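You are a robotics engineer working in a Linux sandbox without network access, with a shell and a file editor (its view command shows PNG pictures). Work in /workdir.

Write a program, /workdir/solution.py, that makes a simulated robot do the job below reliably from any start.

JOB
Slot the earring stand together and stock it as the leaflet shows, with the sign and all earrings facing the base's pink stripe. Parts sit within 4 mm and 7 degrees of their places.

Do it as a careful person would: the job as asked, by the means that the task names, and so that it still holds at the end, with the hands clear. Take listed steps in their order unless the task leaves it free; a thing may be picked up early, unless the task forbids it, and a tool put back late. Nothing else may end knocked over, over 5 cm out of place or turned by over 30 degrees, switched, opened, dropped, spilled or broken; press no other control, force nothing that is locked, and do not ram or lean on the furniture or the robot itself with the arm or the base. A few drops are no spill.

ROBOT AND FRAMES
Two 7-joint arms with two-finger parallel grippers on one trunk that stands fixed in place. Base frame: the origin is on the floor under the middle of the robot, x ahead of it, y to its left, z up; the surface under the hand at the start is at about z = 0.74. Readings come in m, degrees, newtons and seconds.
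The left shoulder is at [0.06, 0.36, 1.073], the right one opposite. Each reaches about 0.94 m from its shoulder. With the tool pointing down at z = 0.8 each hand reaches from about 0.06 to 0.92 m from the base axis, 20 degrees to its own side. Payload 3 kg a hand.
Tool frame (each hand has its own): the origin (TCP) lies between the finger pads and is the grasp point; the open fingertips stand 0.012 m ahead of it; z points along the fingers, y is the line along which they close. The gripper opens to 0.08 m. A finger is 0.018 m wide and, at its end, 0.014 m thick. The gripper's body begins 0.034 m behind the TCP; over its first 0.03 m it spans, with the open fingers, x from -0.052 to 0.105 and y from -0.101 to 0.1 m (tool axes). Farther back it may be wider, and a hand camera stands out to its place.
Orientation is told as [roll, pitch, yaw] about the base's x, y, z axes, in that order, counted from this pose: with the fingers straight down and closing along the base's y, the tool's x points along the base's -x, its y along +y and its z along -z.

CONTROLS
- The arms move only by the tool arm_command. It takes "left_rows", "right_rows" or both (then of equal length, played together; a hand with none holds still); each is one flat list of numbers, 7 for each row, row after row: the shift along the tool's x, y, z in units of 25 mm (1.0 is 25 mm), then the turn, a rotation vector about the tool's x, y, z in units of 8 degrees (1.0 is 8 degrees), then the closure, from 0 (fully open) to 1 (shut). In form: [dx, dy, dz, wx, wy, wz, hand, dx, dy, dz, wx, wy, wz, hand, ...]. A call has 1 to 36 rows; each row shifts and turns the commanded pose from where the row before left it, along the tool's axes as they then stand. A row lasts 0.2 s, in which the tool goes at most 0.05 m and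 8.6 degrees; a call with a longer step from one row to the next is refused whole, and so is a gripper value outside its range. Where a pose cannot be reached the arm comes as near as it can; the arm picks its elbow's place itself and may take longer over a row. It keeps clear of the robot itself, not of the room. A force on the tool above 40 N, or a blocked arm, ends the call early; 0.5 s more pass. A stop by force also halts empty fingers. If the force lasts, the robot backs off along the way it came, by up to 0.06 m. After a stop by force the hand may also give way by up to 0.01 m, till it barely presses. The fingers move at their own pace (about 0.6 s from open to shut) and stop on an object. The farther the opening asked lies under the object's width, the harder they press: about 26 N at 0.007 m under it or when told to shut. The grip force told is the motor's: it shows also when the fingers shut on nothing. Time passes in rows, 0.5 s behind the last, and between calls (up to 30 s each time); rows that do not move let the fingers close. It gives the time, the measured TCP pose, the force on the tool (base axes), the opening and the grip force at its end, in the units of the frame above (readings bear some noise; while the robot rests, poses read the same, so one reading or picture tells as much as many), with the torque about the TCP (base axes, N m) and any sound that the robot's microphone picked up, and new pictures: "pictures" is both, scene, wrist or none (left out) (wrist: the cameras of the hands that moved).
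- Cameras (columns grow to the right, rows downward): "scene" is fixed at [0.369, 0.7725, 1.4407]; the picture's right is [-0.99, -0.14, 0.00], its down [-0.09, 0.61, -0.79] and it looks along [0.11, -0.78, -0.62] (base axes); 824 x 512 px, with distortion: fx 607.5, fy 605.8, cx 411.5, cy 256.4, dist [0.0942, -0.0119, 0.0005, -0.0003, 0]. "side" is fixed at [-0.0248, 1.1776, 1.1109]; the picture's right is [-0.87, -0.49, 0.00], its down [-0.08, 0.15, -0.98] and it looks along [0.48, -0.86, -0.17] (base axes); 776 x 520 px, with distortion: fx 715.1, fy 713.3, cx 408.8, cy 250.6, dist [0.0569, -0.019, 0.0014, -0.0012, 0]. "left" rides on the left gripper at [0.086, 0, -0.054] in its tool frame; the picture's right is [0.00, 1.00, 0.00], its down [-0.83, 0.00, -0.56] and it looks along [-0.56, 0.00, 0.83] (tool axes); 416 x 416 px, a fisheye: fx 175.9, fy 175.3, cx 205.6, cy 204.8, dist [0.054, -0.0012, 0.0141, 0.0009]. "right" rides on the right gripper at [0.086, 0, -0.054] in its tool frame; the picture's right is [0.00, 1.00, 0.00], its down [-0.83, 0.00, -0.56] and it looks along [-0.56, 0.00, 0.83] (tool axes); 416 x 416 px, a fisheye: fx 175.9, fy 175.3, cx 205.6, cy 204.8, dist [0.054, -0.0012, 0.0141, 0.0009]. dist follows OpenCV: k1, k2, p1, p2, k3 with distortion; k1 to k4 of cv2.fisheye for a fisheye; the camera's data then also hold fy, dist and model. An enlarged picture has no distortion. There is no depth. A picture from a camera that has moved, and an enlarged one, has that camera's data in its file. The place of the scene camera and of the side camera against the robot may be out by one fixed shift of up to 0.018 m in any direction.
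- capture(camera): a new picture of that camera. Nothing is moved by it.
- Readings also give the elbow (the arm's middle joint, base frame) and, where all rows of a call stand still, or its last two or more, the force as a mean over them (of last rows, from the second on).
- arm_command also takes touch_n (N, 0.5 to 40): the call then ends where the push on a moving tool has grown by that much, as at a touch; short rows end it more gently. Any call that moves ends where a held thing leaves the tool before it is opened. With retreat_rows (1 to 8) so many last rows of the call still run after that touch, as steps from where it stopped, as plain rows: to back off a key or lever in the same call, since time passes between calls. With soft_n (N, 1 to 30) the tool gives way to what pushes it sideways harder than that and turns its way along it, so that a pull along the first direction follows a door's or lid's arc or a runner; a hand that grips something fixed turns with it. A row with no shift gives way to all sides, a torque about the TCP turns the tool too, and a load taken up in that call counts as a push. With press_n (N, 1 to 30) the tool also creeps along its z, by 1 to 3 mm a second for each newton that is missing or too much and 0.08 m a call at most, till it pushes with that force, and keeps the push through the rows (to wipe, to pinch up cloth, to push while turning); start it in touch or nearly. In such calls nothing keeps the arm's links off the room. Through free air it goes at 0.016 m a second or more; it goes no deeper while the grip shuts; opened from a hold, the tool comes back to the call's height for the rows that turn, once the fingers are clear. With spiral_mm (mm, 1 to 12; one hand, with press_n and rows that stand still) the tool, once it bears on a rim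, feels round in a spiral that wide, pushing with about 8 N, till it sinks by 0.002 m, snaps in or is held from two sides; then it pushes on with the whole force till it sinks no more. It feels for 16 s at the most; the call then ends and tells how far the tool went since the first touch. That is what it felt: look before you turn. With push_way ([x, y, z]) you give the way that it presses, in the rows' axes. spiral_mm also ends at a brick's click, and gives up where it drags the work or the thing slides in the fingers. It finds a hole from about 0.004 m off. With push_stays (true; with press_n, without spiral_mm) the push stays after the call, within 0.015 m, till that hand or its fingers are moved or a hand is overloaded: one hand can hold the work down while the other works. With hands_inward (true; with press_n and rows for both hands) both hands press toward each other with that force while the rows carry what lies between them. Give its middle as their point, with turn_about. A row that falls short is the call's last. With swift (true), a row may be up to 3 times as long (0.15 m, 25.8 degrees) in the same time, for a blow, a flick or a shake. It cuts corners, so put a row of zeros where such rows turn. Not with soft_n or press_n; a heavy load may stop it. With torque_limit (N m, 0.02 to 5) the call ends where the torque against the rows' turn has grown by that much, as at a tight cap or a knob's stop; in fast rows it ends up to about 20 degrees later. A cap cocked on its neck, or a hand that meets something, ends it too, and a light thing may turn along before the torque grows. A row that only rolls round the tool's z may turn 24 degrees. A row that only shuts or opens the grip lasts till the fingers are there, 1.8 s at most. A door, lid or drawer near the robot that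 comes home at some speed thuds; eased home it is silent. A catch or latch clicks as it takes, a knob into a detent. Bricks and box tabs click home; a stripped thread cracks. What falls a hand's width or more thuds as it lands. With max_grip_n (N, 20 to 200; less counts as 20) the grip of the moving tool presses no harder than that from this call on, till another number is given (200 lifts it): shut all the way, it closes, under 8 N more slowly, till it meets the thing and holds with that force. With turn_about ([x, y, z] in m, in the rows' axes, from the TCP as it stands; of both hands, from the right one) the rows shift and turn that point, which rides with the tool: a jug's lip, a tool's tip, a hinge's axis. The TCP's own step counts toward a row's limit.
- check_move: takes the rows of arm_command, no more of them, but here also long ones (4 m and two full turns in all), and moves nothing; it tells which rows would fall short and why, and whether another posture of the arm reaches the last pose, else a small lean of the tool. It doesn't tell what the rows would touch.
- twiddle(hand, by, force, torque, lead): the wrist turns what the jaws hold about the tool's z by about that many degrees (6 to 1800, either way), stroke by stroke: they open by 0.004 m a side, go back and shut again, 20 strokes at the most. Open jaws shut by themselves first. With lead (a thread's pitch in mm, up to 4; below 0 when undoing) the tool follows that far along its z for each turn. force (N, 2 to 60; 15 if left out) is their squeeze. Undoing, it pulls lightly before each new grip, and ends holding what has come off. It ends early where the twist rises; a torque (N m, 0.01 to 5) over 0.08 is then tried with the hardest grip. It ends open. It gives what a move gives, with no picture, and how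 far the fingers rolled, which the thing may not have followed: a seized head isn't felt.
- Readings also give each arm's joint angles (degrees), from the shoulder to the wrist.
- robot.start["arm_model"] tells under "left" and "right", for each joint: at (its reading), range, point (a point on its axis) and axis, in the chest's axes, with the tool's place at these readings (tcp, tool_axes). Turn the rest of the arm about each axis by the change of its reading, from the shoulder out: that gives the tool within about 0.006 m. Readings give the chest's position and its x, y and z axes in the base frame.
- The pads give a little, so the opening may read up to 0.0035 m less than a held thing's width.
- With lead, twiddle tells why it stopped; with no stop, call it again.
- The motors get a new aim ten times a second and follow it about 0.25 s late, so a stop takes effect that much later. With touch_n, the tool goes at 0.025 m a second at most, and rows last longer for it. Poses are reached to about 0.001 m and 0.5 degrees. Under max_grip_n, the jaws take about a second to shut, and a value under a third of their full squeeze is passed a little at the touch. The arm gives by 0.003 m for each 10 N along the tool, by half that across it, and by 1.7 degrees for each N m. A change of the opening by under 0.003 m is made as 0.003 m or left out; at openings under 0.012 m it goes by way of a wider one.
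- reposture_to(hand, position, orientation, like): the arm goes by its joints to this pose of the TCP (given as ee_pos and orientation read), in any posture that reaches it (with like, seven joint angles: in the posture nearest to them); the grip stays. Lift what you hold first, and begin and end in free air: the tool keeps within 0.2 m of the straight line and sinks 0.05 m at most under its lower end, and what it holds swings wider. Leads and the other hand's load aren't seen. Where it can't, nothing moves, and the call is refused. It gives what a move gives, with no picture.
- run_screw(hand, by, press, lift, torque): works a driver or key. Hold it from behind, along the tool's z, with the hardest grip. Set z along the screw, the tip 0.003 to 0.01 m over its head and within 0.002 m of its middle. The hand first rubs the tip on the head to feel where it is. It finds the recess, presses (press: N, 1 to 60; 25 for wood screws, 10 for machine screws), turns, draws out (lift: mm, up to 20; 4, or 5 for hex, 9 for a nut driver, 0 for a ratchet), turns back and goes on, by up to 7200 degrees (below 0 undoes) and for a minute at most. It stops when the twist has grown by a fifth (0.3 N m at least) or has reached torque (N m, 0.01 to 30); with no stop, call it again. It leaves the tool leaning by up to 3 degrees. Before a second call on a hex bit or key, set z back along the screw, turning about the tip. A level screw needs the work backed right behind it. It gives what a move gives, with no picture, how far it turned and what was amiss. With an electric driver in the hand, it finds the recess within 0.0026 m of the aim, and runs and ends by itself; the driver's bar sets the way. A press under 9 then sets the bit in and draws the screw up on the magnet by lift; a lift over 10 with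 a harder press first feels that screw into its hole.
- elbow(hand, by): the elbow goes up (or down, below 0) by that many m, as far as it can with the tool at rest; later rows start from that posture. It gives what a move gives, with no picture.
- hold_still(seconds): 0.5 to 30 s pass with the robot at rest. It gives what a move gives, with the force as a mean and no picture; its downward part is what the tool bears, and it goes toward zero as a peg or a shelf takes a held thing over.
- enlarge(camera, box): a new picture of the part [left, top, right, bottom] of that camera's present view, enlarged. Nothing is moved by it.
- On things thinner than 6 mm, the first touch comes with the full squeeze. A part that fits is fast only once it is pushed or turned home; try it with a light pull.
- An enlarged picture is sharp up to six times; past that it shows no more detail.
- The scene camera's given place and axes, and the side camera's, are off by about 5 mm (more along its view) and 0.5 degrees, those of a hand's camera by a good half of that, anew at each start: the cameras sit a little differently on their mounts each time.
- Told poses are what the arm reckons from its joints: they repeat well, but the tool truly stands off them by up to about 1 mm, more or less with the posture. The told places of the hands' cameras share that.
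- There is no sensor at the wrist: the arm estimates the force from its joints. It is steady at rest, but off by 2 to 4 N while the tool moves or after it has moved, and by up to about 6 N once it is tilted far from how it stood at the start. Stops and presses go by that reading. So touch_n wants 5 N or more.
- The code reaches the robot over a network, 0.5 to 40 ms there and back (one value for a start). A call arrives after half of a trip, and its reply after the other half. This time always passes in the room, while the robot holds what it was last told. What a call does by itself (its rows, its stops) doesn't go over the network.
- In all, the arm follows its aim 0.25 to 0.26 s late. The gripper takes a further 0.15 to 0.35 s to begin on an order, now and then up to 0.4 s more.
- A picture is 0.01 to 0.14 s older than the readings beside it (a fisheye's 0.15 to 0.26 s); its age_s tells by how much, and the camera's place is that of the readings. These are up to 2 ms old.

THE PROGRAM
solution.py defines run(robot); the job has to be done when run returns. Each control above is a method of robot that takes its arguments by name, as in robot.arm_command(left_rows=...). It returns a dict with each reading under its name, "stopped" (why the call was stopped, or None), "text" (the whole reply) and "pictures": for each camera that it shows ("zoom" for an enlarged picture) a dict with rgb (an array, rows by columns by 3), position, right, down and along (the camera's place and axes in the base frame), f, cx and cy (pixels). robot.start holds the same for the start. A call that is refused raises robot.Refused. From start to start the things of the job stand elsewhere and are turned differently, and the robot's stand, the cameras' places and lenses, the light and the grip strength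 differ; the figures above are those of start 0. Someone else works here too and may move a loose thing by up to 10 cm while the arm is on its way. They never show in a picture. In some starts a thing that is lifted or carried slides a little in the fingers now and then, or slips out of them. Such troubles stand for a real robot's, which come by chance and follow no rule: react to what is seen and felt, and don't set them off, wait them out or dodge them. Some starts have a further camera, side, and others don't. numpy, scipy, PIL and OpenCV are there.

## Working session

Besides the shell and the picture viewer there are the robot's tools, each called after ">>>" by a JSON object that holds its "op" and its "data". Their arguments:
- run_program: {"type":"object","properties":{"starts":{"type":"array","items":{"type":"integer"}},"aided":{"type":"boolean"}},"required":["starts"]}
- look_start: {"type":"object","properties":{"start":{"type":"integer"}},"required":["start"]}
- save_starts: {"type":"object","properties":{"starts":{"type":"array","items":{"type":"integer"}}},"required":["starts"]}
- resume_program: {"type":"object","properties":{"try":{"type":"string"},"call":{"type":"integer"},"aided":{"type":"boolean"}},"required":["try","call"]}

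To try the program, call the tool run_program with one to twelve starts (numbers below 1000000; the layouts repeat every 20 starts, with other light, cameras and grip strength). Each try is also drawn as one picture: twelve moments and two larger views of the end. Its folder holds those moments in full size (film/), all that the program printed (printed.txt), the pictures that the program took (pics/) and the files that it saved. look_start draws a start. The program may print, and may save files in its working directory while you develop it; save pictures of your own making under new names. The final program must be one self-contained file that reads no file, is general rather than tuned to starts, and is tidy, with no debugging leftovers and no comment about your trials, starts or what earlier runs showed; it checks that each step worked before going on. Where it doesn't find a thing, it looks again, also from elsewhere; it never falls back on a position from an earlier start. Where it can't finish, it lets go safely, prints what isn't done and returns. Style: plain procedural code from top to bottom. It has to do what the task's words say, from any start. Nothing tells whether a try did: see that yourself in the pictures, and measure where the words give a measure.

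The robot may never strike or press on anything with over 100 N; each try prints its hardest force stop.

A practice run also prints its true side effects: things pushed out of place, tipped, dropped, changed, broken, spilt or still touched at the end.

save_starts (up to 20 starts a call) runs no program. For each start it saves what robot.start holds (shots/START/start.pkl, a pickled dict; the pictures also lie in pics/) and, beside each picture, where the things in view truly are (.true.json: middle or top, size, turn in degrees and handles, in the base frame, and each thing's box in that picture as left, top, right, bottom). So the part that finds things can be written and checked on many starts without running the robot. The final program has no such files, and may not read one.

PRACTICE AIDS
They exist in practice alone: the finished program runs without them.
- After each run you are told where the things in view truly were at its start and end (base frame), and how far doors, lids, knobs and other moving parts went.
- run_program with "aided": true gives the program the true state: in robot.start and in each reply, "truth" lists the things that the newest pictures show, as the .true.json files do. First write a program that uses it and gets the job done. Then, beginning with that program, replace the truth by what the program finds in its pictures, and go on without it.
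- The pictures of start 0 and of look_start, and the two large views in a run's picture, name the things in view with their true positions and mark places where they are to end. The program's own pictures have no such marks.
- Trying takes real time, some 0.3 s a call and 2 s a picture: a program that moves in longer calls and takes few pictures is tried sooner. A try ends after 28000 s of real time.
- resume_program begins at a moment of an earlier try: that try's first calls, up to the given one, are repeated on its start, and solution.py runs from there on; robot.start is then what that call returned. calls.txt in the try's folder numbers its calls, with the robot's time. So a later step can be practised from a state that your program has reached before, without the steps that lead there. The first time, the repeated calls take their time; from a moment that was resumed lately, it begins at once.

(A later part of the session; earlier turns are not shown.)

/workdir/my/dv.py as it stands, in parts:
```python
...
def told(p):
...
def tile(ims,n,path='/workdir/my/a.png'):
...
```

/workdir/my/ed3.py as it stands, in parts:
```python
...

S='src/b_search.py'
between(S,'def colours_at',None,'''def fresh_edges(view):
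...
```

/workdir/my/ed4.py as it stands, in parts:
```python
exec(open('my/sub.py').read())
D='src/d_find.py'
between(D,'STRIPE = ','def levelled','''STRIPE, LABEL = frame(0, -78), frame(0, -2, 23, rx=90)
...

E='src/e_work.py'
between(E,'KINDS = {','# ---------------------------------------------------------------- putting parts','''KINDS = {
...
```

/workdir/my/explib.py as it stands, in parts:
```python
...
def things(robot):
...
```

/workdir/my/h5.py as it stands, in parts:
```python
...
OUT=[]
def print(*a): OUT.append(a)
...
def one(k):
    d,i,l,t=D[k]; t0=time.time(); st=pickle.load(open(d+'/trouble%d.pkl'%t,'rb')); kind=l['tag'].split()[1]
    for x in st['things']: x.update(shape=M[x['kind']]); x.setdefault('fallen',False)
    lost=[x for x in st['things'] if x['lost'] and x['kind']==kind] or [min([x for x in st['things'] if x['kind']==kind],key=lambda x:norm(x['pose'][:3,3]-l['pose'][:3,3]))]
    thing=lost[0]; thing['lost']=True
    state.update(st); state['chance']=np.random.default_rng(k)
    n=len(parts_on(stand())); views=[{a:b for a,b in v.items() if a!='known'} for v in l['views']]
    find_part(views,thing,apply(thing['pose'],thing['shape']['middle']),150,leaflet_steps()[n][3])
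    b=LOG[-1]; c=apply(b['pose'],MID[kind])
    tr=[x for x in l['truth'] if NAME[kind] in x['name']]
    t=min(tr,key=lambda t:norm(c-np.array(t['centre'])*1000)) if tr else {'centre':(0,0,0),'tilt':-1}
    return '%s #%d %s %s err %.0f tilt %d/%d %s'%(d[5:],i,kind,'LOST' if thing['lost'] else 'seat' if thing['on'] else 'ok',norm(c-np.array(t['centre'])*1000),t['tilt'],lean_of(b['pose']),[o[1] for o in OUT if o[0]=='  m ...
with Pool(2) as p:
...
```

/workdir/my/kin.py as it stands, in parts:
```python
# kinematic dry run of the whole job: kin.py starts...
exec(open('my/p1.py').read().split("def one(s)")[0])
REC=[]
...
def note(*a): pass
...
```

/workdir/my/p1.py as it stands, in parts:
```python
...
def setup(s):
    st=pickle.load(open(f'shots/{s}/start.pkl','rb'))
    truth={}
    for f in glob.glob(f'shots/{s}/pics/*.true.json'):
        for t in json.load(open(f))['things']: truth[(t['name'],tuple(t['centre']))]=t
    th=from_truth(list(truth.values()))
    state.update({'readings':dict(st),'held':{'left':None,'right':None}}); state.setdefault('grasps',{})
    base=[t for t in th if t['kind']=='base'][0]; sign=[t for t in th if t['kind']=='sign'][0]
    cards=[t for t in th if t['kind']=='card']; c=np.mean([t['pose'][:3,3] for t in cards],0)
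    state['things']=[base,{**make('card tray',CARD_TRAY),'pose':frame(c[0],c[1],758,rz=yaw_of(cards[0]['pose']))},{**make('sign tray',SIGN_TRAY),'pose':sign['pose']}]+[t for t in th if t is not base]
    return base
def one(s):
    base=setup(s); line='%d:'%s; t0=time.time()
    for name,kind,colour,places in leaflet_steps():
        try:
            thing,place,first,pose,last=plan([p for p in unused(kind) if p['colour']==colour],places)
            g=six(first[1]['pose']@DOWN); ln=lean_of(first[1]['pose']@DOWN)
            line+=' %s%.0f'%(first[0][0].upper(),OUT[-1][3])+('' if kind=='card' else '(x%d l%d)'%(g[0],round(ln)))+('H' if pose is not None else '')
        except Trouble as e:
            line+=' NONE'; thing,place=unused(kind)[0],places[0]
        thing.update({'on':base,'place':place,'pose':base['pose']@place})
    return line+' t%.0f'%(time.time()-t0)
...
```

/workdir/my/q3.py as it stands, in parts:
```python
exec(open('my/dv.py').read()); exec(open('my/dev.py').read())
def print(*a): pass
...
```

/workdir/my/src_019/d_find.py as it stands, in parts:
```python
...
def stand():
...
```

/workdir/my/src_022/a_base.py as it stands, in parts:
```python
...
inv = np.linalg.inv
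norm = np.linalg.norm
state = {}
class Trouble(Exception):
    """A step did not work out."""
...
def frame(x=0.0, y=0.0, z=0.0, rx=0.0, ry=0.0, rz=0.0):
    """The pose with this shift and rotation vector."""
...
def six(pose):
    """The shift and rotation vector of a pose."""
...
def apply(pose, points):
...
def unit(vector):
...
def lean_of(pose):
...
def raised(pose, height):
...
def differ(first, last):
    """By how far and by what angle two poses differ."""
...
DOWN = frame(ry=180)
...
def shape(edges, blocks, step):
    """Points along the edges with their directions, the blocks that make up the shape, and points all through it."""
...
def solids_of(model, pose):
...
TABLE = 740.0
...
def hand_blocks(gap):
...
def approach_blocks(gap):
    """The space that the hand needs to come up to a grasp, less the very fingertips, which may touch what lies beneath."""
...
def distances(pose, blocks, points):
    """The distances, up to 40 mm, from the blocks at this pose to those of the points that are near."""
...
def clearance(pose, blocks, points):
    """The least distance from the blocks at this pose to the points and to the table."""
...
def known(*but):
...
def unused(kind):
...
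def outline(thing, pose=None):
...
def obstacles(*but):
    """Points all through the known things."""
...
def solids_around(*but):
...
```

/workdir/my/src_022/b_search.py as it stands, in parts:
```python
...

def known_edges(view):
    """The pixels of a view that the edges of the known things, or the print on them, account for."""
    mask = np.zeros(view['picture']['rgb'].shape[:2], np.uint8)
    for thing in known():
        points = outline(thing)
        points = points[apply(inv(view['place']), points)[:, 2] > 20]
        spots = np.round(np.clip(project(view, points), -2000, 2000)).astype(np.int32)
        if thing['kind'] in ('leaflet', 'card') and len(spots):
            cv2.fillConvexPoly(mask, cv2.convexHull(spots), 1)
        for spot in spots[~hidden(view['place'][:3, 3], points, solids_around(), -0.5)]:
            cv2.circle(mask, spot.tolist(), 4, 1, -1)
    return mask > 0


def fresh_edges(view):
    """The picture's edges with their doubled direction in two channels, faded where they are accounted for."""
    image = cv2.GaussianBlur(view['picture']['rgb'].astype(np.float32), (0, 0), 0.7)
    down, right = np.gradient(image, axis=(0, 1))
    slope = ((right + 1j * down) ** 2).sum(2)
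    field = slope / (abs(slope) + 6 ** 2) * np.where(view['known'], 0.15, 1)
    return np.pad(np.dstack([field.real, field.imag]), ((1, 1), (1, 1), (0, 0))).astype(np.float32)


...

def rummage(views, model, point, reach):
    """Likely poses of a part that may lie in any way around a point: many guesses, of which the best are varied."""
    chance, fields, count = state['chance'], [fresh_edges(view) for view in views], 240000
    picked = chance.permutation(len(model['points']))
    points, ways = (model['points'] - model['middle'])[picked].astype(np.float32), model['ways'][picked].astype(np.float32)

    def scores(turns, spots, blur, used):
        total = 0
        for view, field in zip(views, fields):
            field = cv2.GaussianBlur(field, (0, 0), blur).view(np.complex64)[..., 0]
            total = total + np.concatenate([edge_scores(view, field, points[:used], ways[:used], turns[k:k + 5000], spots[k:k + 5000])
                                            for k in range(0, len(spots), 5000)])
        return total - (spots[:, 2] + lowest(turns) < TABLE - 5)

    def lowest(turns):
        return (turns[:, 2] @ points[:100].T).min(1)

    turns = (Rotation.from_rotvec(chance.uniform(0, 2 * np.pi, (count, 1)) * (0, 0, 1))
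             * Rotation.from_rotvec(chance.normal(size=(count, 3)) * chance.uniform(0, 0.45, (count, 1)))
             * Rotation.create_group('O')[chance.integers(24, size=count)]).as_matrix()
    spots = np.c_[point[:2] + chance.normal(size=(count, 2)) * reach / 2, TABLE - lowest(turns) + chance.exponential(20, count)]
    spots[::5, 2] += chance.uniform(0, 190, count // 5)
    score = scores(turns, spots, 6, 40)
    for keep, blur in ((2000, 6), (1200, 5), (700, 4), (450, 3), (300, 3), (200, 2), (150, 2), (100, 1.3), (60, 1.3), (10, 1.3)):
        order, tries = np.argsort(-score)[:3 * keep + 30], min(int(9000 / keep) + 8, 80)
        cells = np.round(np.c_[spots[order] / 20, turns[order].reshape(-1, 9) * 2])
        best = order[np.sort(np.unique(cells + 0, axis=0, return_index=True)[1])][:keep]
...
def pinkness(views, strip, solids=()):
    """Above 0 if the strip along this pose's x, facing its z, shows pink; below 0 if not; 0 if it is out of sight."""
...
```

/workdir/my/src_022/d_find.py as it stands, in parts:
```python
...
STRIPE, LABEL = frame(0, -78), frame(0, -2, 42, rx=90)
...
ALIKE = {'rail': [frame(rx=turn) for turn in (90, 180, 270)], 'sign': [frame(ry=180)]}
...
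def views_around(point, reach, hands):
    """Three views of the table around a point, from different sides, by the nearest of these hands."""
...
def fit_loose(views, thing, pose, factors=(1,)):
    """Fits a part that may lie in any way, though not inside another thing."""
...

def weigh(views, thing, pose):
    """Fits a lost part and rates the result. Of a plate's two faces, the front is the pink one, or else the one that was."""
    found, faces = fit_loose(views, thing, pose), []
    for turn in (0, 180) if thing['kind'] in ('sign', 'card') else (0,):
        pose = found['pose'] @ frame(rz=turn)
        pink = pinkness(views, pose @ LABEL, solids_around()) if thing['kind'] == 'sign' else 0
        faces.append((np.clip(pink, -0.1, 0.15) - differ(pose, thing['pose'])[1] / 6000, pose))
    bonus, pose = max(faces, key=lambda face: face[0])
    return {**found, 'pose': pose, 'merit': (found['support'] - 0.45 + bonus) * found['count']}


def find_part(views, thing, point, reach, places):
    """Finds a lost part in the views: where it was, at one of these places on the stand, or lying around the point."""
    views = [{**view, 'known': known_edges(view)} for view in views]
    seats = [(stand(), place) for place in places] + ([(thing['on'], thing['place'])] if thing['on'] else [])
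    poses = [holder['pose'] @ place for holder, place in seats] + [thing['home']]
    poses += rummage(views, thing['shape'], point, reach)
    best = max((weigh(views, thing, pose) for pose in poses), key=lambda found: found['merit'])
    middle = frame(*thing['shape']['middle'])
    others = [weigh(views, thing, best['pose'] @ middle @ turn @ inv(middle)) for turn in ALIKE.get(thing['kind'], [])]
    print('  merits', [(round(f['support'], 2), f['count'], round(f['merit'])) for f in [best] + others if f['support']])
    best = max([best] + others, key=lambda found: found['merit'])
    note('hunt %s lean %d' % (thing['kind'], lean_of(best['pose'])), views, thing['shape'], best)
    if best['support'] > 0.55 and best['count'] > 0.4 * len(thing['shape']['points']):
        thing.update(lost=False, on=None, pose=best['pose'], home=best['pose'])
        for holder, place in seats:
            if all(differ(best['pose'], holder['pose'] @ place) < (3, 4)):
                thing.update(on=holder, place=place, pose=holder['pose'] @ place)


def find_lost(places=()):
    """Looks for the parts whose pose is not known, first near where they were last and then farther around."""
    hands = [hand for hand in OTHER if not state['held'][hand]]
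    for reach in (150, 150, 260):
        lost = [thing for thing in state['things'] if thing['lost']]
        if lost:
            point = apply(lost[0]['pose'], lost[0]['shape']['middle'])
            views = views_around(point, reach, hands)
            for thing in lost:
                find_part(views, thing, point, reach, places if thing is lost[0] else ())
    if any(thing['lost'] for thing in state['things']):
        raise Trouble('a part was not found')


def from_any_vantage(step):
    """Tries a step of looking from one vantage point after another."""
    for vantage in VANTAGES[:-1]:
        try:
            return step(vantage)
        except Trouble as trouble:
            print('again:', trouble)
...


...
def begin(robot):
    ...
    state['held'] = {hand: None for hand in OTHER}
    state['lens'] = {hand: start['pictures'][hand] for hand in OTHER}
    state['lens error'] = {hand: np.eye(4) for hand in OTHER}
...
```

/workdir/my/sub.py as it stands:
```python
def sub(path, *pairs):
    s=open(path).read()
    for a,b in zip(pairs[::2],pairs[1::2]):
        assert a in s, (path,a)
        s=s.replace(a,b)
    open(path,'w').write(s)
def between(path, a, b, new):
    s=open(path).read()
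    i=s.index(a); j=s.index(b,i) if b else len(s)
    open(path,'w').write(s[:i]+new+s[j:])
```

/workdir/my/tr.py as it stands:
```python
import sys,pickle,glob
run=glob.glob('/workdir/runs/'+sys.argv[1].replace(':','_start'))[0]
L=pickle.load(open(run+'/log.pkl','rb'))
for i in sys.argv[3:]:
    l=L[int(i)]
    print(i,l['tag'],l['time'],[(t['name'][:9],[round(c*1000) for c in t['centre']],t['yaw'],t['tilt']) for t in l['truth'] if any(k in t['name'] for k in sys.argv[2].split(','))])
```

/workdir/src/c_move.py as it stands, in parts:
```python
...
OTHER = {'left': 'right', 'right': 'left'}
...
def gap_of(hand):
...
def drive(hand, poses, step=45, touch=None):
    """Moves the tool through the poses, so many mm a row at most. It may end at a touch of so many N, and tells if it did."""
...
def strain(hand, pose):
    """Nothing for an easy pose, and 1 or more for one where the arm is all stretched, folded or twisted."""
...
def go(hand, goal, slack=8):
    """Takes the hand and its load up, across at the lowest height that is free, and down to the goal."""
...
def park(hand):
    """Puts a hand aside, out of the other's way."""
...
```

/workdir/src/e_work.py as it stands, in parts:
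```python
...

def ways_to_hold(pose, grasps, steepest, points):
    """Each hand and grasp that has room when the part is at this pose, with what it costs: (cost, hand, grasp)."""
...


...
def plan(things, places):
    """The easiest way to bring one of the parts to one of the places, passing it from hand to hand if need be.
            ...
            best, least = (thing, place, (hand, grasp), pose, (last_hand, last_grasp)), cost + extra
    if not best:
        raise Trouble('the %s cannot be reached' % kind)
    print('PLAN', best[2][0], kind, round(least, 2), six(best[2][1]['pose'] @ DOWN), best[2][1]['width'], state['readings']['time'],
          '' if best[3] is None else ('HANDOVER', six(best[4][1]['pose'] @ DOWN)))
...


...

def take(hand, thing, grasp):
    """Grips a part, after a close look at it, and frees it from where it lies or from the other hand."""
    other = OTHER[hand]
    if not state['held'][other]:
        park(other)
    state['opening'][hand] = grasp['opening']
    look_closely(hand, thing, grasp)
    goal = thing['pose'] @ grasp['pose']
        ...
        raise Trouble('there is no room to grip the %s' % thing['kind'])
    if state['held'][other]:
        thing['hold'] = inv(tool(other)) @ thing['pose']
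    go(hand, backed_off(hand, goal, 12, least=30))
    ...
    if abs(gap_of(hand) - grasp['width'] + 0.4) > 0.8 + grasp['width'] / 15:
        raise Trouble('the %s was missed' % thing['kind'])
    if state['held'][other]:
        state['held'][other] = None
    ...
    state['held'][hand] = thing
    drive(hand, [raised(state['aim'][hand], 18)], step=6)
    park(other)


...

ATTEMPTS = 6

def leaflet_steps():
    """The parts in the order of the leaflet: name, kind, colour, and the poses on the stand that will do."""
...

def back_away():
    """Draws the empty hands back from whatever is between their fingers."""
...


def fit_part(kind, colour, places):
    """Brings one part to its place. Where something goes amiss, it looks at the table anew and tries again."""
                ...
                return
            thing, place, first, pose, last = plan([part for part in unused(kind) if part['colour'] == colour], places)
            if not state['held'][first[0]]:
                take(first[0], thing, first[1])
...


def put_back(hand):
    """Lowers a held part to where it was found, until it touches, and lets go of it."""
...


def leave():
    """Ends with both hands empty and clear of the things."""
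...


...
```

View /workdir/my/a.png

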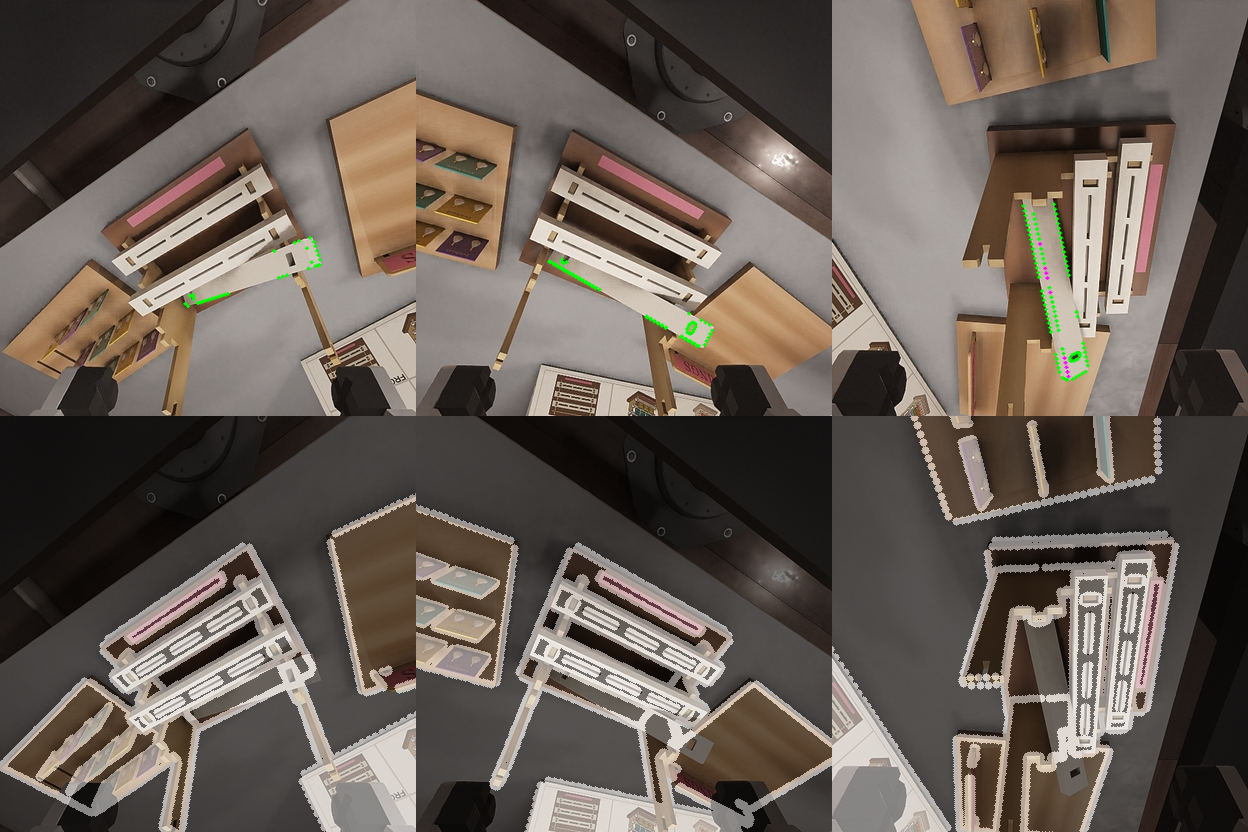

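```bash
cd /workdir; python3 - <<'E'
exec(open('my/sub.py').read())
sub('src/b_search.py','''def known_edges(view):
    """The pixels of a view that the edges of the known things, or the print on them, account for."""
    mask = np.zeros(view['picture']['rgb'].shape[:2], np.uint8)
    for thing in known():
''','''def known_edges(view, things):
    """The pixels of a view that the edges of these things, or the print on them, account for."""
    mask = np.zeros(view['picture']['rgb'].shape[:2], np.uint8)
    for thing in things:
''','''def fresh_edges(view):
''','''def fresh_edges(view, things):
''',"np.where(view['known'], 0.15, 1)","np.where(known_edges(view, things), 0.15, 1)",
'''def rummage(views, model, point, reach):
    """Likely poses of a part that may lie in any way around a point: many guesses, of which the best are varied."""
    chance, fields, count = state['chance'], [fresh_edges(view) for view in views], 240000
''','''def rummage(views, model, point, reach, things):
    """Likely poses of a part that may lie in any way around a point, among these things: the best of many guesses, varied."""
    chance, fields, count = state['chance'], [fresh_edges(view, things) for view in views], 240000
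''',"chance.uniform(0, 0.45, (count, 1))","chance.uniform(0, 0.5, (count, 1))")
between('src/d_find.py','def find_part(','def find_lost(','''def find_part(views, thing, point, reach, places):
    """Finds a lost part in the views: where it was, at one of these places on the stand, or lying around the point."""
    views, model = [{**view, 'known': known_edges(view, known())} for view in views], thing['shape']
    seats = [(stand(), place) for place in places] + ([(thing['on'], thing['place'])] if thing['on'] else [])
    poses, decoys, middle = [holder['pose'] @ place for holder, place in seats] + [thing['home']], [], frame(*model['middle'])
    for _ in range(3):
        guesses = rummage(views, model, point, reach, known() + decoys)
        best = max((weigh(views, thing, pose) for pose in poses + guesses), key=lambda found: found['merit'])
        others = [weigh(views, thing, best['pose'] @ middle @ turn @ inv(middle)) for turn in ALIKE.get(thing['kind'], [])]
        print('  merits', [(round(f['support'], 2), f['count'], round(f['merit'])) for f in [best] + others if f['support']], len(decoys))
        best = max([best] + others, key=lambda found: found['merit'])
        if best['support'] > 0.55 and best['count'] > 0.4 * len(model['points']):
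            thing.update(lost=False, on=None, pose=best['pose'], home=best['pose'])
            for holder, place in seats:
                if all(differ(best['pose'], holder['pose'] @ place) < (3, 4)):
                    thing.update(on=holder, place=place, pose=holder['pose'] @ place)
            break
        decoys += [{**thing, 'pose': pose} for pose in guesses]
    note('hunt %s lean %d' % (thing['kind'], lean_of(best['pose'])), views, model, best)


''')
sub('my/h5.py',"[o[1] for o in OUT if o[0]=='  merits'][-1])","[o[1:] for o in OUT if o[0]=='  merits'][-1])")
E
time OMP_NUM_THREADS=1 python3 my/h5.py 022_start118
```

```text
022_start118 #30 side ok err 1 tilt 47/46 ([(0.81, 541, 192)], 0)
022_start118 #53 rail LOST err 24 tilt 132/86 ([(0.39, 165, -15), (0.13, 86, -30), (0.23, 117, -29), (0.16, 102, -32)], 20)
022_start118 #54 rail LOST err 250 tilt 132/94 ([(0.3, 202, -36), (0.09, 169, -66), (0.32, 146, -24), (0.09, 160, -62)], 20)
022_start118 #55 rail ok err 278 tilt 132/101 ([(0.41, 323, -12), (0.58, 260, 30), (0.33, 245, -37), (0.47, 170, 1)], 0)
022_start118 #62 rail ok err 1 tilt 132/131 ([(0.81, 240, 80), (0.22, 370, -88), (0.56, 348, 37), (0.41, 290, -17)], 10)
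022_start118 #63 rail ok err 1 tilt 132/132 ([(0.85, 223, 85), (0.45, 274, -7), (0.56, 335, 25), (0.42, 372, -20)], 20)
022_start118 #64 rail LOST err 276 tilt 132/1 ([(0.45, 410, 0), (0.32, 396, -59), (0.37, 313, -33), (0.42, 269, -13)], 20)
022_start118 #71 rail ok err 1 tilt 132/132 ([(0.78, 230, 71), (0.39, 268, -23), (0.54, 345, 19), (0.21, 368, -98)], 10)
022_start118 #72 rail LOST err 275 tilt 132/91 ([(0.26, 243, -46), (0.25, 177, -39), (0.27, 199, -41), (0.29, 197, -35)], 20)
022_start118 #73 rail LOST err 320 tilt 132/110 ([(0.17, 69, -21), (0.19, 78, -22), (0.25, 59, -13), (0.16, 95, -30)], 20)
022_start118 #80 rail ok err 28 tilt 0/101 ([(0.66, 143, 26), (0.67, 85, 16), (0.63, 73, 11), (0.57, 84, 7)], 10)
022_start118 #81 rail ok err 1 tilt 132/131 ([(0.56, 332, 28), (0.36, 344, -40), (0.82, 224, 78), (0.4, 274, -22)], 10)
022_start118 #82 rail LOST err 268 tilt 132/123 ([(0.34, 146, -21), (0.24, 101, -23), (0.35, 132, -17), (0.31, 112, -19)], 20)
022_start118 #89 rail LOST err 60 tilt 0/24 ([(0.36, 27, -3), (0.07, 86, -35), (0.58, 27, 3)], 20)
022_start118 #90 rail ok err 1 tilt 132/132 ([(0.81, 226, 75), (0.35, 363, -42), (0.55, 329, 31), (0.36, 339, -39)], 10)
022_start118 #91 rail LOST err 276 tilt 132/0 ([(0.46, 445, 5), (0.4, 428, -26), (0.38, 310, -30), (0.45, 279, -3)], 20)
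real	1m14.077s
user	2m8.341s
sys	0m8.644s
```

```bash
cd /workdir; time OMP_NUM_THREADS=1 python3 my/h5.py 019 021 022_start10 022_start111 022_start116 2>&1 | cut -c1-150; grep -h -B1 "hunt rail" runs/02[012]*/debug.txt | grep -A1 merits | grep -B1 -E "^  1[567] " | grep merits | sed 's/.*\[(//' | cut -d')' -f1 | tr '\n' '|'
```

```text
021_start100 #25 side ok err 1 tilt 90/90 ([(0.8, 527, 177)], 0)
021_start100 #93 side ok err 1 tilt 15/14 ([(0.77, 422, 133)], 10)
021_start100 #94 side ok err 1 tilt 15/14 ([(0.77, 406, 129)], 0)
021_start100 #95 side LOST err 202 tilt 15/162 ([(0.45, 224, -5)], 20)
021_start101 #30 side ok err 1 tilt 97/96 ([(0.73, 644, 166)], 0)
021_start101 #44 rail ok err 1 tilt 0/0 ([(0.94, 586, 285), (0.62, 461, 71), (0.94, 442, 201), (0.71, 317, 78)], 0)
021_start101 #65 sign LOST err 361 tilt 14/12 ([(0.5, 152, 7), (0.35, 180, -23)], 20)
021_start101 #66 sign ok err 1 tilt 53/52 ([(0.84, 165, 87), (0.71, 169, 40)], 10)
021_start101 #71 sign ok err 1 tilt 53/53 ([(0.7, 142, 32), (0.75, 137, 60)], 10)
021_start101 #76 sign ok err 1 tilt 90/90 ([(0.82, 244, 121), (0.64, 255, 46)], 0)
021_start101 #89 sign ok err 0 tilt 0/179 ([(0.78, 138, 41), (0.86, 124, 47)], 0)
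021_start109 #25 side LOST err 123 tilt 90/89 ([], 20)
021_start109 #49 rail ok err 1 tilt 0/0 ([(0.9, 616, 274), (0.64, 444, 77), (0.91, 446, 191), (0.6, 396, 56)], 0)
021_start109 #65 sign ok err 2 tilt 90/90 ([(0.62, 180, 28), (0.89, 208, 87)], 0)
021_start114 #30 side seat err 0 tilt 0/0 ([(0.8, 581, 202)], 0)
021_start114 #43 rail ok err 1 tilt 15/14 ([(0.85, 336, 134), (0.66, 286, 57), (0.79, 231, 73), (0.53, 315, 20)], 0)
021_start114 #59 sign ok err 1 tilt 49/49 ([(0.85, 264, 143), (0.78, 262, 80)], 0)
022_start100 #25 side ok err 0 tilt 90/90 ([(0.75, 557, 159)], 0)
022_start100 #44 rail ok err 3 tilt 2/23 ([(0.41, 416, -28), (0.63, 374, 55), (0.36, 291, -36), (0.4, 255, -20)], 0)
022_start100 #65 sign ok err 2 tilt 90/89 ([(0.84, 274, 101), (0.59, 335, 35)], 0)
022_start103 #25 side ok err 1 tilt 90/89 ([(0.82, 707, 252)], 0)
022_start103 #44 rail ok err 1 tilt 0/0 ([(0.9, 435, 194), (0.61, 264, 38), (0.89, 290, 120), (0.62, 395, 61)], 0)
022_start103 #52 rail ok err 1 tilt 6/5 ([(0.88, 373, 161), (0.54, 321, 24), (0.86, 270, 102), (0.44, 310, -8)], 0)
022_start103 #74 sign ok err 1 tilt 58/57 ([(0.84, 189, 100), (0.61, 183, 25)], 0)
022_start107 #25 side ok err 3 tilt 90/90 ([(0.78, 579, 180)], 0)
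022_start107 #44 rail ok err 2 tilt 0/0 ([(0.83, 630, 238), (0.61, 364, 53), (0.82, 486, 166), (0.53, 412, 25)], 0)
022_start111 #30 side ok err 1 tilt 0/0 ([(0.82, 680, 252)], 0)
022_start111 #38 side ok err 1 tilt 90/89 ([(0.76, 504, 150)], 0)
022_start116 #30 side ok err 2 tilt 90/89 ([(0.76, 568, 167)], 0)
022_start116 #44 rail ok err 2 tilt 0/2 ([(0.76, 521, 162), (0.57, 319, 34), (0.75, 378, 103), (0.63, 337, 56)], 0)
022_start116 #65 sign ok err 2 tilt 90/90 ([(0.74, 447, 121), (0.55, 325, 24)], 0)
0.92, 308|0.85, 225|0.85, 266|0.86, 272|0.83, 250|0.83, 241|0.95, 283|0.93, 299|0.94, 255|0.91, 302|0.87, 275|0.87, 274|0.9, 274|0.94, 273|0.91, 275|0.89, 287|0.92, 304|0.84, 257|0.9, 555, 250|0.89, 555, 246|0.88, 510, 219|0.93, 627, 283|0.93, 555, 265|0.92, 510, 241|0.83, 642, 222|0.76, 640, 197|0.83, 532, 201|0.76, 641, 200|0.78, 609, 203|0.84, 570, 218|0.75, 519, 157|0.74, 514, 150|0.76, 516, 160|0.9, 542, 243|0.89, 510, 226|0.87, 509, 212|
real	1m10.551s
user	2m11.715s
sys	0m4.655s
```

```bash
cd /workdir; python3 - <<'E'
exec(open('my/sub.py').read())
between('src/d_find.py','def weigh(','def from_any_vantage(','''def weigh(views, thing, pose, seats):
    """Fits a lost part and rates the result. Of a plate's two faces, the front is the pink one, or else the one that was."""
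    found, options = fit_loose(views, thing, pose), []
    for turn in (0, 180) if thing['kind'] in ('sign', 'card') else (0,):
        pose = found['pose'] @ frame(rz=turn)
        pink = pinkness(views, pose @ LABEL, solids_around()) if thing['kind'] == 'sign' else 0
        taken = [(holder, place) for holder, place in seats if all(differ(pose, holder['pose'] @ place) < (3, 4))]
        bonus = np.clip(pink, -0.2, 0.15) + 0.1 * bool(taken) - differ(pose, thing['pose'])[1] / 6000
        options.append({**found, 'pose': pose, 'seats': taken, 'merit': (found['support'] - 0.45 + bonus) * found['count']})
    return max(options, key=lambda found: found['merit'])


def find_part(views, thing, point, reach, places, least):
    """Finds a lost part in the views: where it was, at one of these places on the stand, or lying around the point.

    Guesses that come to nothing were drawn to other edges, which the next round leaves aside.
    """
    views, model = [{**view, 'known': known_edges(view, known())} for view in views], thing['shape']
    seats = [(stand(), place) for place in places] + ([(thing['on'], thing['place'])] if thing['on'] else [])
    poses, decoys, middle = [holder['pose'] @ place for holder, place in seats] + [thing['home']], [], frame(*model['middle'])
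    for _ in range(3):
        guesses = rummage(views, model, point, reach, known() + decoys)
        best = max((weigh(views, thing, pose, seats) for pose in poses + guesses), key=lambda found: found['merit'])
        for turns in ([frame(rx=turn) for turn in (-20, 20)], ALIKE.get(thing['kind'], [])):
            others = [weigh(views, thing, best['pose'] @ middle @ turn @ inv(middle), seats) for turn in turns]
            best = max([best] + others, key=lambda found: found['merit'])
        print('  merits', [(round(f['support'], 2), f['count'], round(f['merit'])) for f in [best] + others if f['support']], len(decoys))
        if best['support'] > least and best['count'] > 0.4 * len(model['points']):
            thing.update(lost=False, on=None, pose=best['pose'], home=best['pose'])
            for holder, place in best['seats']:
                thing.update(on=holder, place=place, pose=holder['pose'] @ place)
            break
        decoys += [{**thing, 'pose': pose} for pose in guesses]
    note('hunt %s lean %d' % (thing['kind'], lean_of(best['pose'])), views, model, best)


def find_lost(places=()):
    """Looks for the parts whose pose is not known, first near where they were last and then farther around."""
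    hands = [hand for hand in OTHER if not state['held'][hand]]
    for reach, least in ((150, 0.68), (150, 0.68), (260, 0.62), (150, 0.55)):
        lost = [thing for thing in state['things'] if thing['lost']]
        if lost:
            point = apply(lost[0]['pose'], lost[0]['shape']['middle'])
            views = views_around(point, reach, hands)
            for thing in lost:
                find_part(views, thing, point, reach, places if thing is lost[0] else (), least)
    if any(thing['lost'] for thing in state['things']):
        raise Trouble('a part was not found')


''')
sub('my/h5.py',"leaflet_steps()[n][3])","leaflet_steps()[n][3],0.68)")
E
python3 my/show.py 021:109 3 1 25; grep -n -B12 "25 hunt" runs/021_start109/debug.txt | cut -c1-150;  python3 my/tr.py 021:109 side,base 15 25
```

```text
35-gap 5.8999999999999995 [-0.15 -0.12  0.12  0.1   0.4   0.2 ] [0.1, 0.4, -0.1]
36-INJECT side 0 [ 507.3  -170.37 1001.61   -0.5     0.21   -2.2 ]
37-STOP right the held thing left the tool [ 507.3  -170.37 1001.61   -0.5     0.21   -2.2 ] 130.4 0.0
38-TROUBLE the side slipped out of the fingers
39-SAVE trouble19 130.4
40-  19 recognise 0.66 [424.14 -32.8  760.18 -96.69]
41-  20 refine 0.6 [-0.06 -0.01  0.23 -0.04  0.07 -0.01]
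42-  21 recognise 0.57 [ 431.54 -279.07  758.46  -87.71]
43-  22 refine 0.48 [ 0.21 -0.15 -0.59  0.03 -0.03  0.03]
44-  23 recognise 0.81 [503.13 225.53 744.57 -95.47]
45-  24 refine 0.69 [-0.11  0.91 -0.35 -0.13 -0.01 -0.07]
46-  merits [(0.67, 153)]
47:  25 hunt side lean 90 0.67 [ 506.01 -294.15  790.05 -108.23]
15 hunt rail lean 2 103.0 [('stand bas', [425, -32, 750], -97.0, 0), ('stepped s', [444, -386, 839], -87.0, 0), ('stepped s', [446, -435, 839], -87.0, 0)]
25 hunt side lean 90 155.9 [('stand bas', [425, -32, 750], -97.0, 0), ('stepped s', [538, -219, 786], -18.0, 90), ('stepped s', [446, -435, 839], -87.0, 0)]
```

View /workdir/my/a.png

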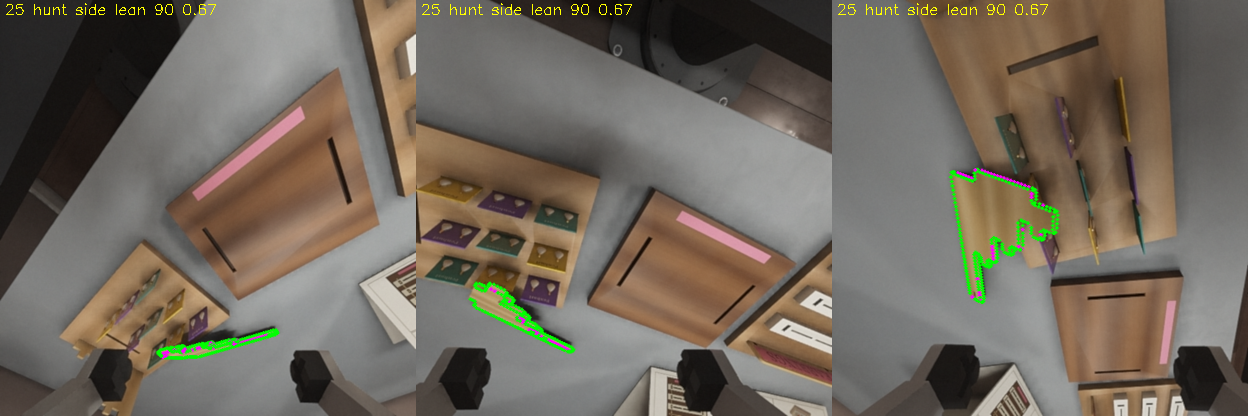

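```bash
cd /workdir; sed -i 's/((150, 0.68), (150, 0.68), (260, 0.62), (150, 0.55))/((150, 0.66), (150, 0.66), (260, 0.6), (150, 0.55))/' src/d_find.py; cat > my/q4.py <<'E'
exec(open('my/dv.py').read())
ims=[]
for s in range(20):
    st=pickle.load(open(f'shots/{s}/start.pkl','rb')); p=st['pictures']['scene']
    xs=np.arange(1200,100,-5.); ys=np.arange(800,-800,-5.)
    G=np.stack([*np.meshgrid(xs,ys,indexing='ij'),np.full((len(xs),len(ys)),740.)],-1)
    c=apply(inv(told(p)),G); K=np.array([[p['f'],0,p['cx']],[0,p.get('fy',p['f']),p['cy']],[0,0,1]])
    uv=cv2.projectPoints(c.reshape(-1,3),np.zeros(3),np.zeros(3),K,np.array(p.get('dist',[0]*5),float))[0].reshape(len(xs),len(ys),2).astype(np.float32)
    uv[c[...,2]<100]=-1
    im=cv2.remap(p['rgb'][...,::-1].copy(),uv[...,0],uv[...,1],cv2.INTER_LINEAR)
    f=lambda x,y:(int((800-y)/5),int((1200-x)/5))
    cv2.rectangle(im,f(350,-400),f(750,400),(0,255,0),1); cv2.putText(im,str(s),(4,14),0,0.5,(0,255,255),1); ims.append(im)
tile(ims,4)
E
python3 my/q4.py
```

```text
(no output)
```

View /workdir/my/a.png

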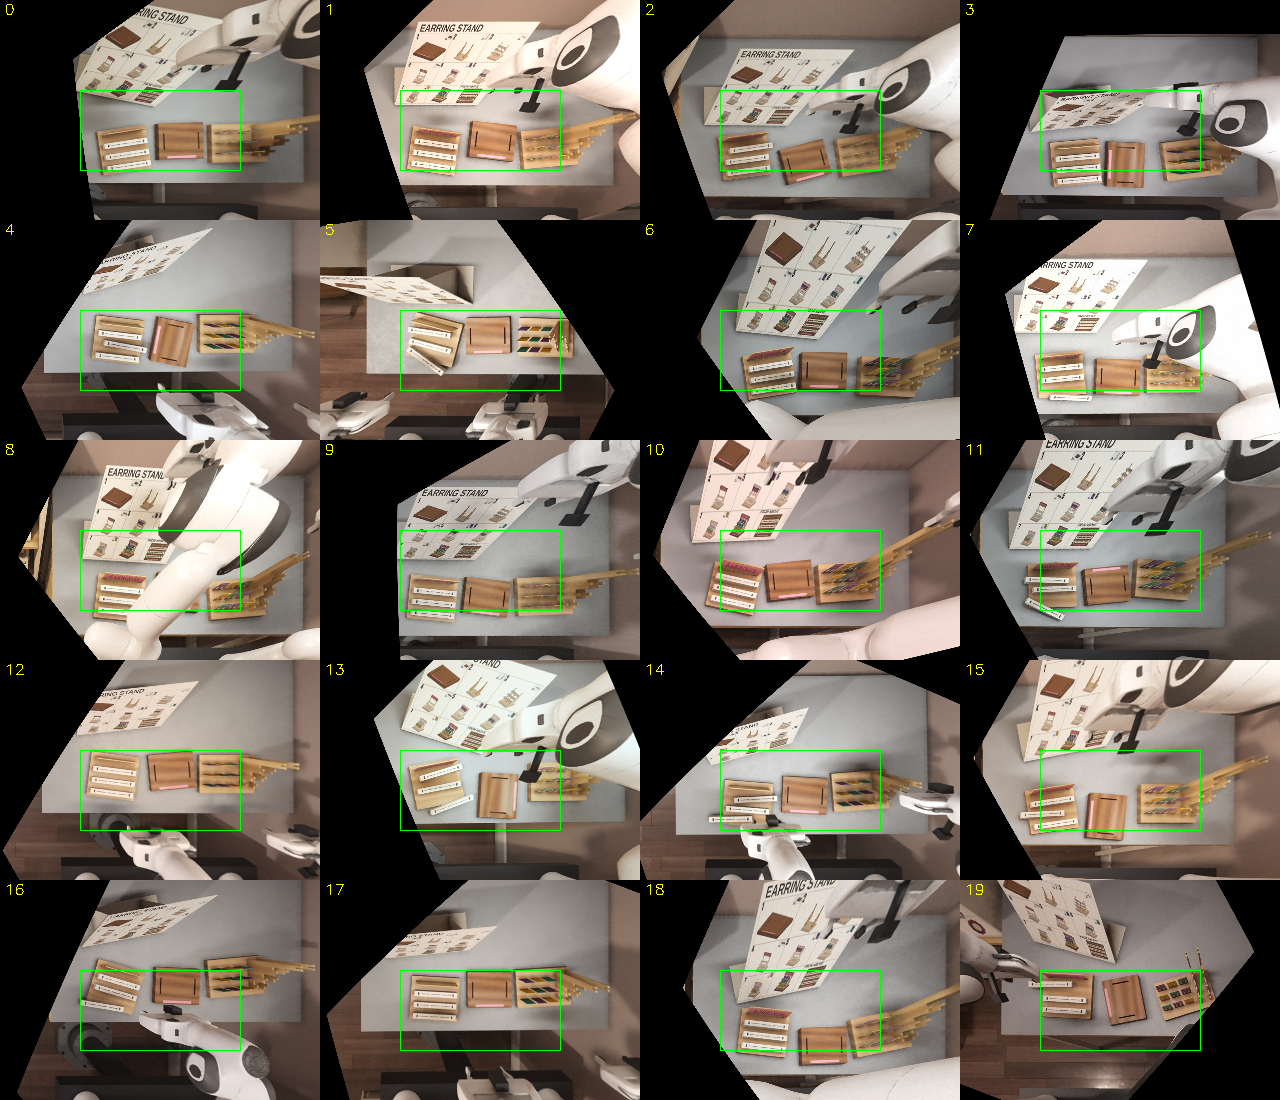

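```bash
cd /workdir; python3 - <<'E'
exec(open('my/sub.py').read())
sub('src/e_work.py','''def ways_to_hold(''','''def rough_grasps(thing):
    """Grasps that are somewhat askew, and so may find room where the proper ones find none."""
    grasps, body = [], thing['shape']['body']
    for grasp in state['grasps'][thing['kind']]:
        half = grasp['width'] / 2
        pads = [[(-7, 7, way * half - 4, way * half + 4, -9, 9)] for way in (-1, 1)]
        for x, z, rx, rz in state['chance'].uniform(-1, 1, (30, 4)) * (10, 8, 22, 6):
            pose = grasp['pose'] @ frame(x, 0, z, rx, 0, rz)
            if (lean_of(thing['pose'] @ pose @ DOWN) < 60 and not any(distances(pose, pad, body).min() for pad in pads)
                    and distances(pose, approach_blocks(grasp['opening']), body).min() > 2):
                grasps.append({**grasp, 'pose': pose, 'firm': False, 'price': grasp['price'] + abs(rx) / 8})
    return grasps


def ways_to_hold(''',
'''    if not best:
        raise Trouble('the %s cannot be reached' % kind)
    print(''','''    if not best:
        return None
    print(''',
'''    drive(hand, [raised(state['aim'][hand], 18)], step=6)
    park(other)
''','''    if thing['fallen']:
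        draw_out(hand)
    else:
        drive(hand, [raised(state['aim'][hand], 18)], step=6)
    park(other)


def set_down(hand):
    """Lowers the held part onto a free spot, until it touches, and lets go of it."""
    thing, start = state['held'][hand], state['aim'][hand]
    points, load = obstacles(thing), outline(thing)
    tall, options = points[points[:, 2] > TABLE + 16, :2], []
    for x, y in product(np.arange(stand()['pose'][0, 3] - 25, 900, 25), range(-375, 376, 25)):
        pose = frame(*(x, y) - load[:, :2].mean(0), TABLE + 45 - load[:, 2].min()) @ start
        pose = raised(pose, max(40 - clearance(pose, hand_blocks(80), points[:0]), 0))
        options.append((50 * strain(hand, pose) - min(norm(tall - (x, y), axis=1).min(), 190) + differ(pose, start)[0] / 20, pose))
    go(hand, min(options, key=lambda option: option[0])[1], slack=60)
    drive(hand, [raised(state['aim'][hand], -80)], step=4, touch=8)
    thing.update(lost=True, fallen=True)
    state['held'][hand] = None
    back_away()


def lay_out(things):
    """Moves a part that lies too awkwardly for its step to a free spot, gripping it in any way that fits."""
    loose = [thing for thing in things if thing['fallen'] or not thing['on'] and thing['kind'] != 'card']
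    if not any(state['held'].values()):
        ways = [(*way, thing) for thing in loose for way in ways_to_hold(thing['pose'], rough_grasps(thing), 60, obstacles(thing))]
        if not ways:
            raise Trouble('the %s cannot be reached' % things[0]['kind'])
        cost, hand, grasp, thing = min(ways, key=lambda way: way[0])
        print('PLAN', hand, 'rough', round(cost, 2), len(ways), six(grasp['pose'] @ DOWN), grasp['width'], state['readings']['time'])
        take(hand, thing, grasp)
    set_down(max(OTHER, key=lambda hand: bool(state['held'][hand])))
''',
'''def take(hand, thing, grasp):''','''def draw_out(hand):
    """Draws the held part out from among its neighbours, in the direction in which it meets the least of them."""
    thing, start, options = state['held'][hand], state['aim'][hand], []
    solids = solids_of(thing['shape'], start @ thing['hold']) + [(start, hand_blocks(gap_of(hand)))]
    points = obstacles(thing)
    points = points[norm(points - start[:3, 3], axis=1) < 350]
    for way in product((0, -0.4, 0.4, -1, 1), (0, -0.4, 0.4, -1, 1), (1, 0.3)):
        way = unit(np.array(way))
        shifts = [way * min(length, 90) + (0, 0, max(length - 90, 0)) for length in range(10, 200, 12)]
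        met = sum((distances(frame(*shift) @ pose, blocks, points) < 2).sum() for shift in shifts for pose, blocks in solids)
        goal = frame(*way * 90) @ start
        options.append((met + 10 * (1 - way[2] + strain(hand, goal)), goal))
    print('OUT', [round(o[0]) for o in options[:1]], round(min(o[0] for o in options)), six(min(options, key=lambda option: option[0])[1] @ inv(start)))
    drive(hand, [min(options, key=lambda option: option[0])[1]], step=8)


def take(hand, thing, grasp):''',
'''            thing, place, first, pose, last = plan([part for part in unused(kind) if part['colour'] == colour], places)
''','''            things = [part for part in unused(kind) if part['colour'] == colour]
            way = plan(things, places)
            if not way:
                lay_out(things)
                raise Trouble('the %s lay too awkwardly' % kind)
            thing, place, first, pose, last = way
''',
'''            put_back(hand)''','''            set_down(hand)''',
"ATTEMPTS = 6","ATTEMPTS = 8",
'''        raise Trouble('the %s was missed' % thing['kind'])
''','''        thing['lost'] = not state['held'][other]
        raise Trouble('the %s was missed' % thing['kind'])
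''',
'''    if thing['fallen']:
        draw_out(hand)
''','''    if thing['fallen'] and not passed:
        draw_out(hand)
''',
'''    other = OTHER[hand]
    if not state['held'][other]:
        park(other)
''','''    other = OTHER[hand]
    passed = state['held'][other] is thing
    if not passed:
        park(other)
''',
'''    if state['held'][other]:
        thing['hold']''','''    if passed:
        thing['hold']''',
"thing['lost'] = not state['held'][other]","thing['lost'] = not passed",
'''    if state['held'][other]:
        state['held'][other] = None''','''    if passed:
        state['held'][other] = None''')
between('src/e_work.py','def put_back(hand):','def leave():','')
s=open('src/e_work.py').read()
i=s.index('def back_away():'); j=s.index('def fit_part(')
blk=s[i:j]; s=s[:i]+s[j:]
s=s.replace('def set_down(hand):',blk+'def set_down(hand):')
open('src/e_work.py','w').write(s)
sub('my/p1.py',"thing,place,first,pose,last=plan(","thing,place,first,pose,last=plan(")
E
cat > my/q5.py <<'E'
exec(open('my/dv.py').read())
for run,kind in (('022_start103','sign'),('022_start111','side'),('022_start118','rail')):
    fs=sorted(glob.glob('runs/%s/trouble*.pkl'%run),key=lambda f:int(f.split('trouble')[1][:-4]))
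    state.update(pickle.load(open(fs[-3],'rb')))
    if kind=='rail':
        thing=[t for t in state['things'] if t['lost']][0]; thing.update(lost=False,pose=pickle.load(open('my/true118.pkl','rb')))
        print(plan([thing],leaflet_steps()[4][3]) is None)
    thing=unused(kind)[0]; t0=time.time()
    g=rough_grasps(thing); w=ways_to_hold(thing['pose'],g,60,obstacles(thing))
    print(run,len(g),len(w),time.time()-t0)
    for c,h,gr in sorted(w,key=lambda x:x[0])[:4]: print('  ',round(c,1),h,gr['width'],six(gr['pose']@DOWN),lean_of(thing['pose']@gr['pose']@DOWN).round(),clearance(thing['pose']@gr['pose'],approach_blocks(gr['opening']),obstacles(thing)).round(1))
E
python3 my/q5.py
```

```text
022_start103 5407 0 14.890000343322754
022_start111 1306 12 3.1329562664031982
   5.9 right 24 [  7.2   72.   115.58 -16.58 118.35  19.96] 37.0 3.4
   8.9 right 24 [  5.79  72.   118.15 -12.71 118.89  17.04] 35.0 1.5
   15.5 left 32 [   9.52  -58.41   16.    -43.24   96.81 -100.44] 42.0 2.5
   19.3 left 32 [  7.77 -59.61  16.   -43.35  97.77 -99.56] 42.0 1.1
PLAN right rail -21.92 [ -99.7     0.    -13.97   -0.   -144.     -0.  ] 26 538.2 ('HANDOVER', array([ -1.66,   0.  ,   0.33, -18.82,  -0.  , 179.01]))
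False
022_start118 7736 3382 16.73783040046692
   2.3 left 26 [-62.35  -0.   -18.43 172.19  10.5  -36.6 ] 32.0 5.6
   2.9 left 26 [-79.49  -0.   -21.41 173.76   0.1  -36.93] 34.0 7.5
   2.9 left 26 [ -79.22    0.    -19.93   -5.19 -155.89    3.78] 35.0 6.7
   2.9 left 26 [ -57.52    0.    -22.98    0.07 -155.99    2.09] 35.0 5.2
```

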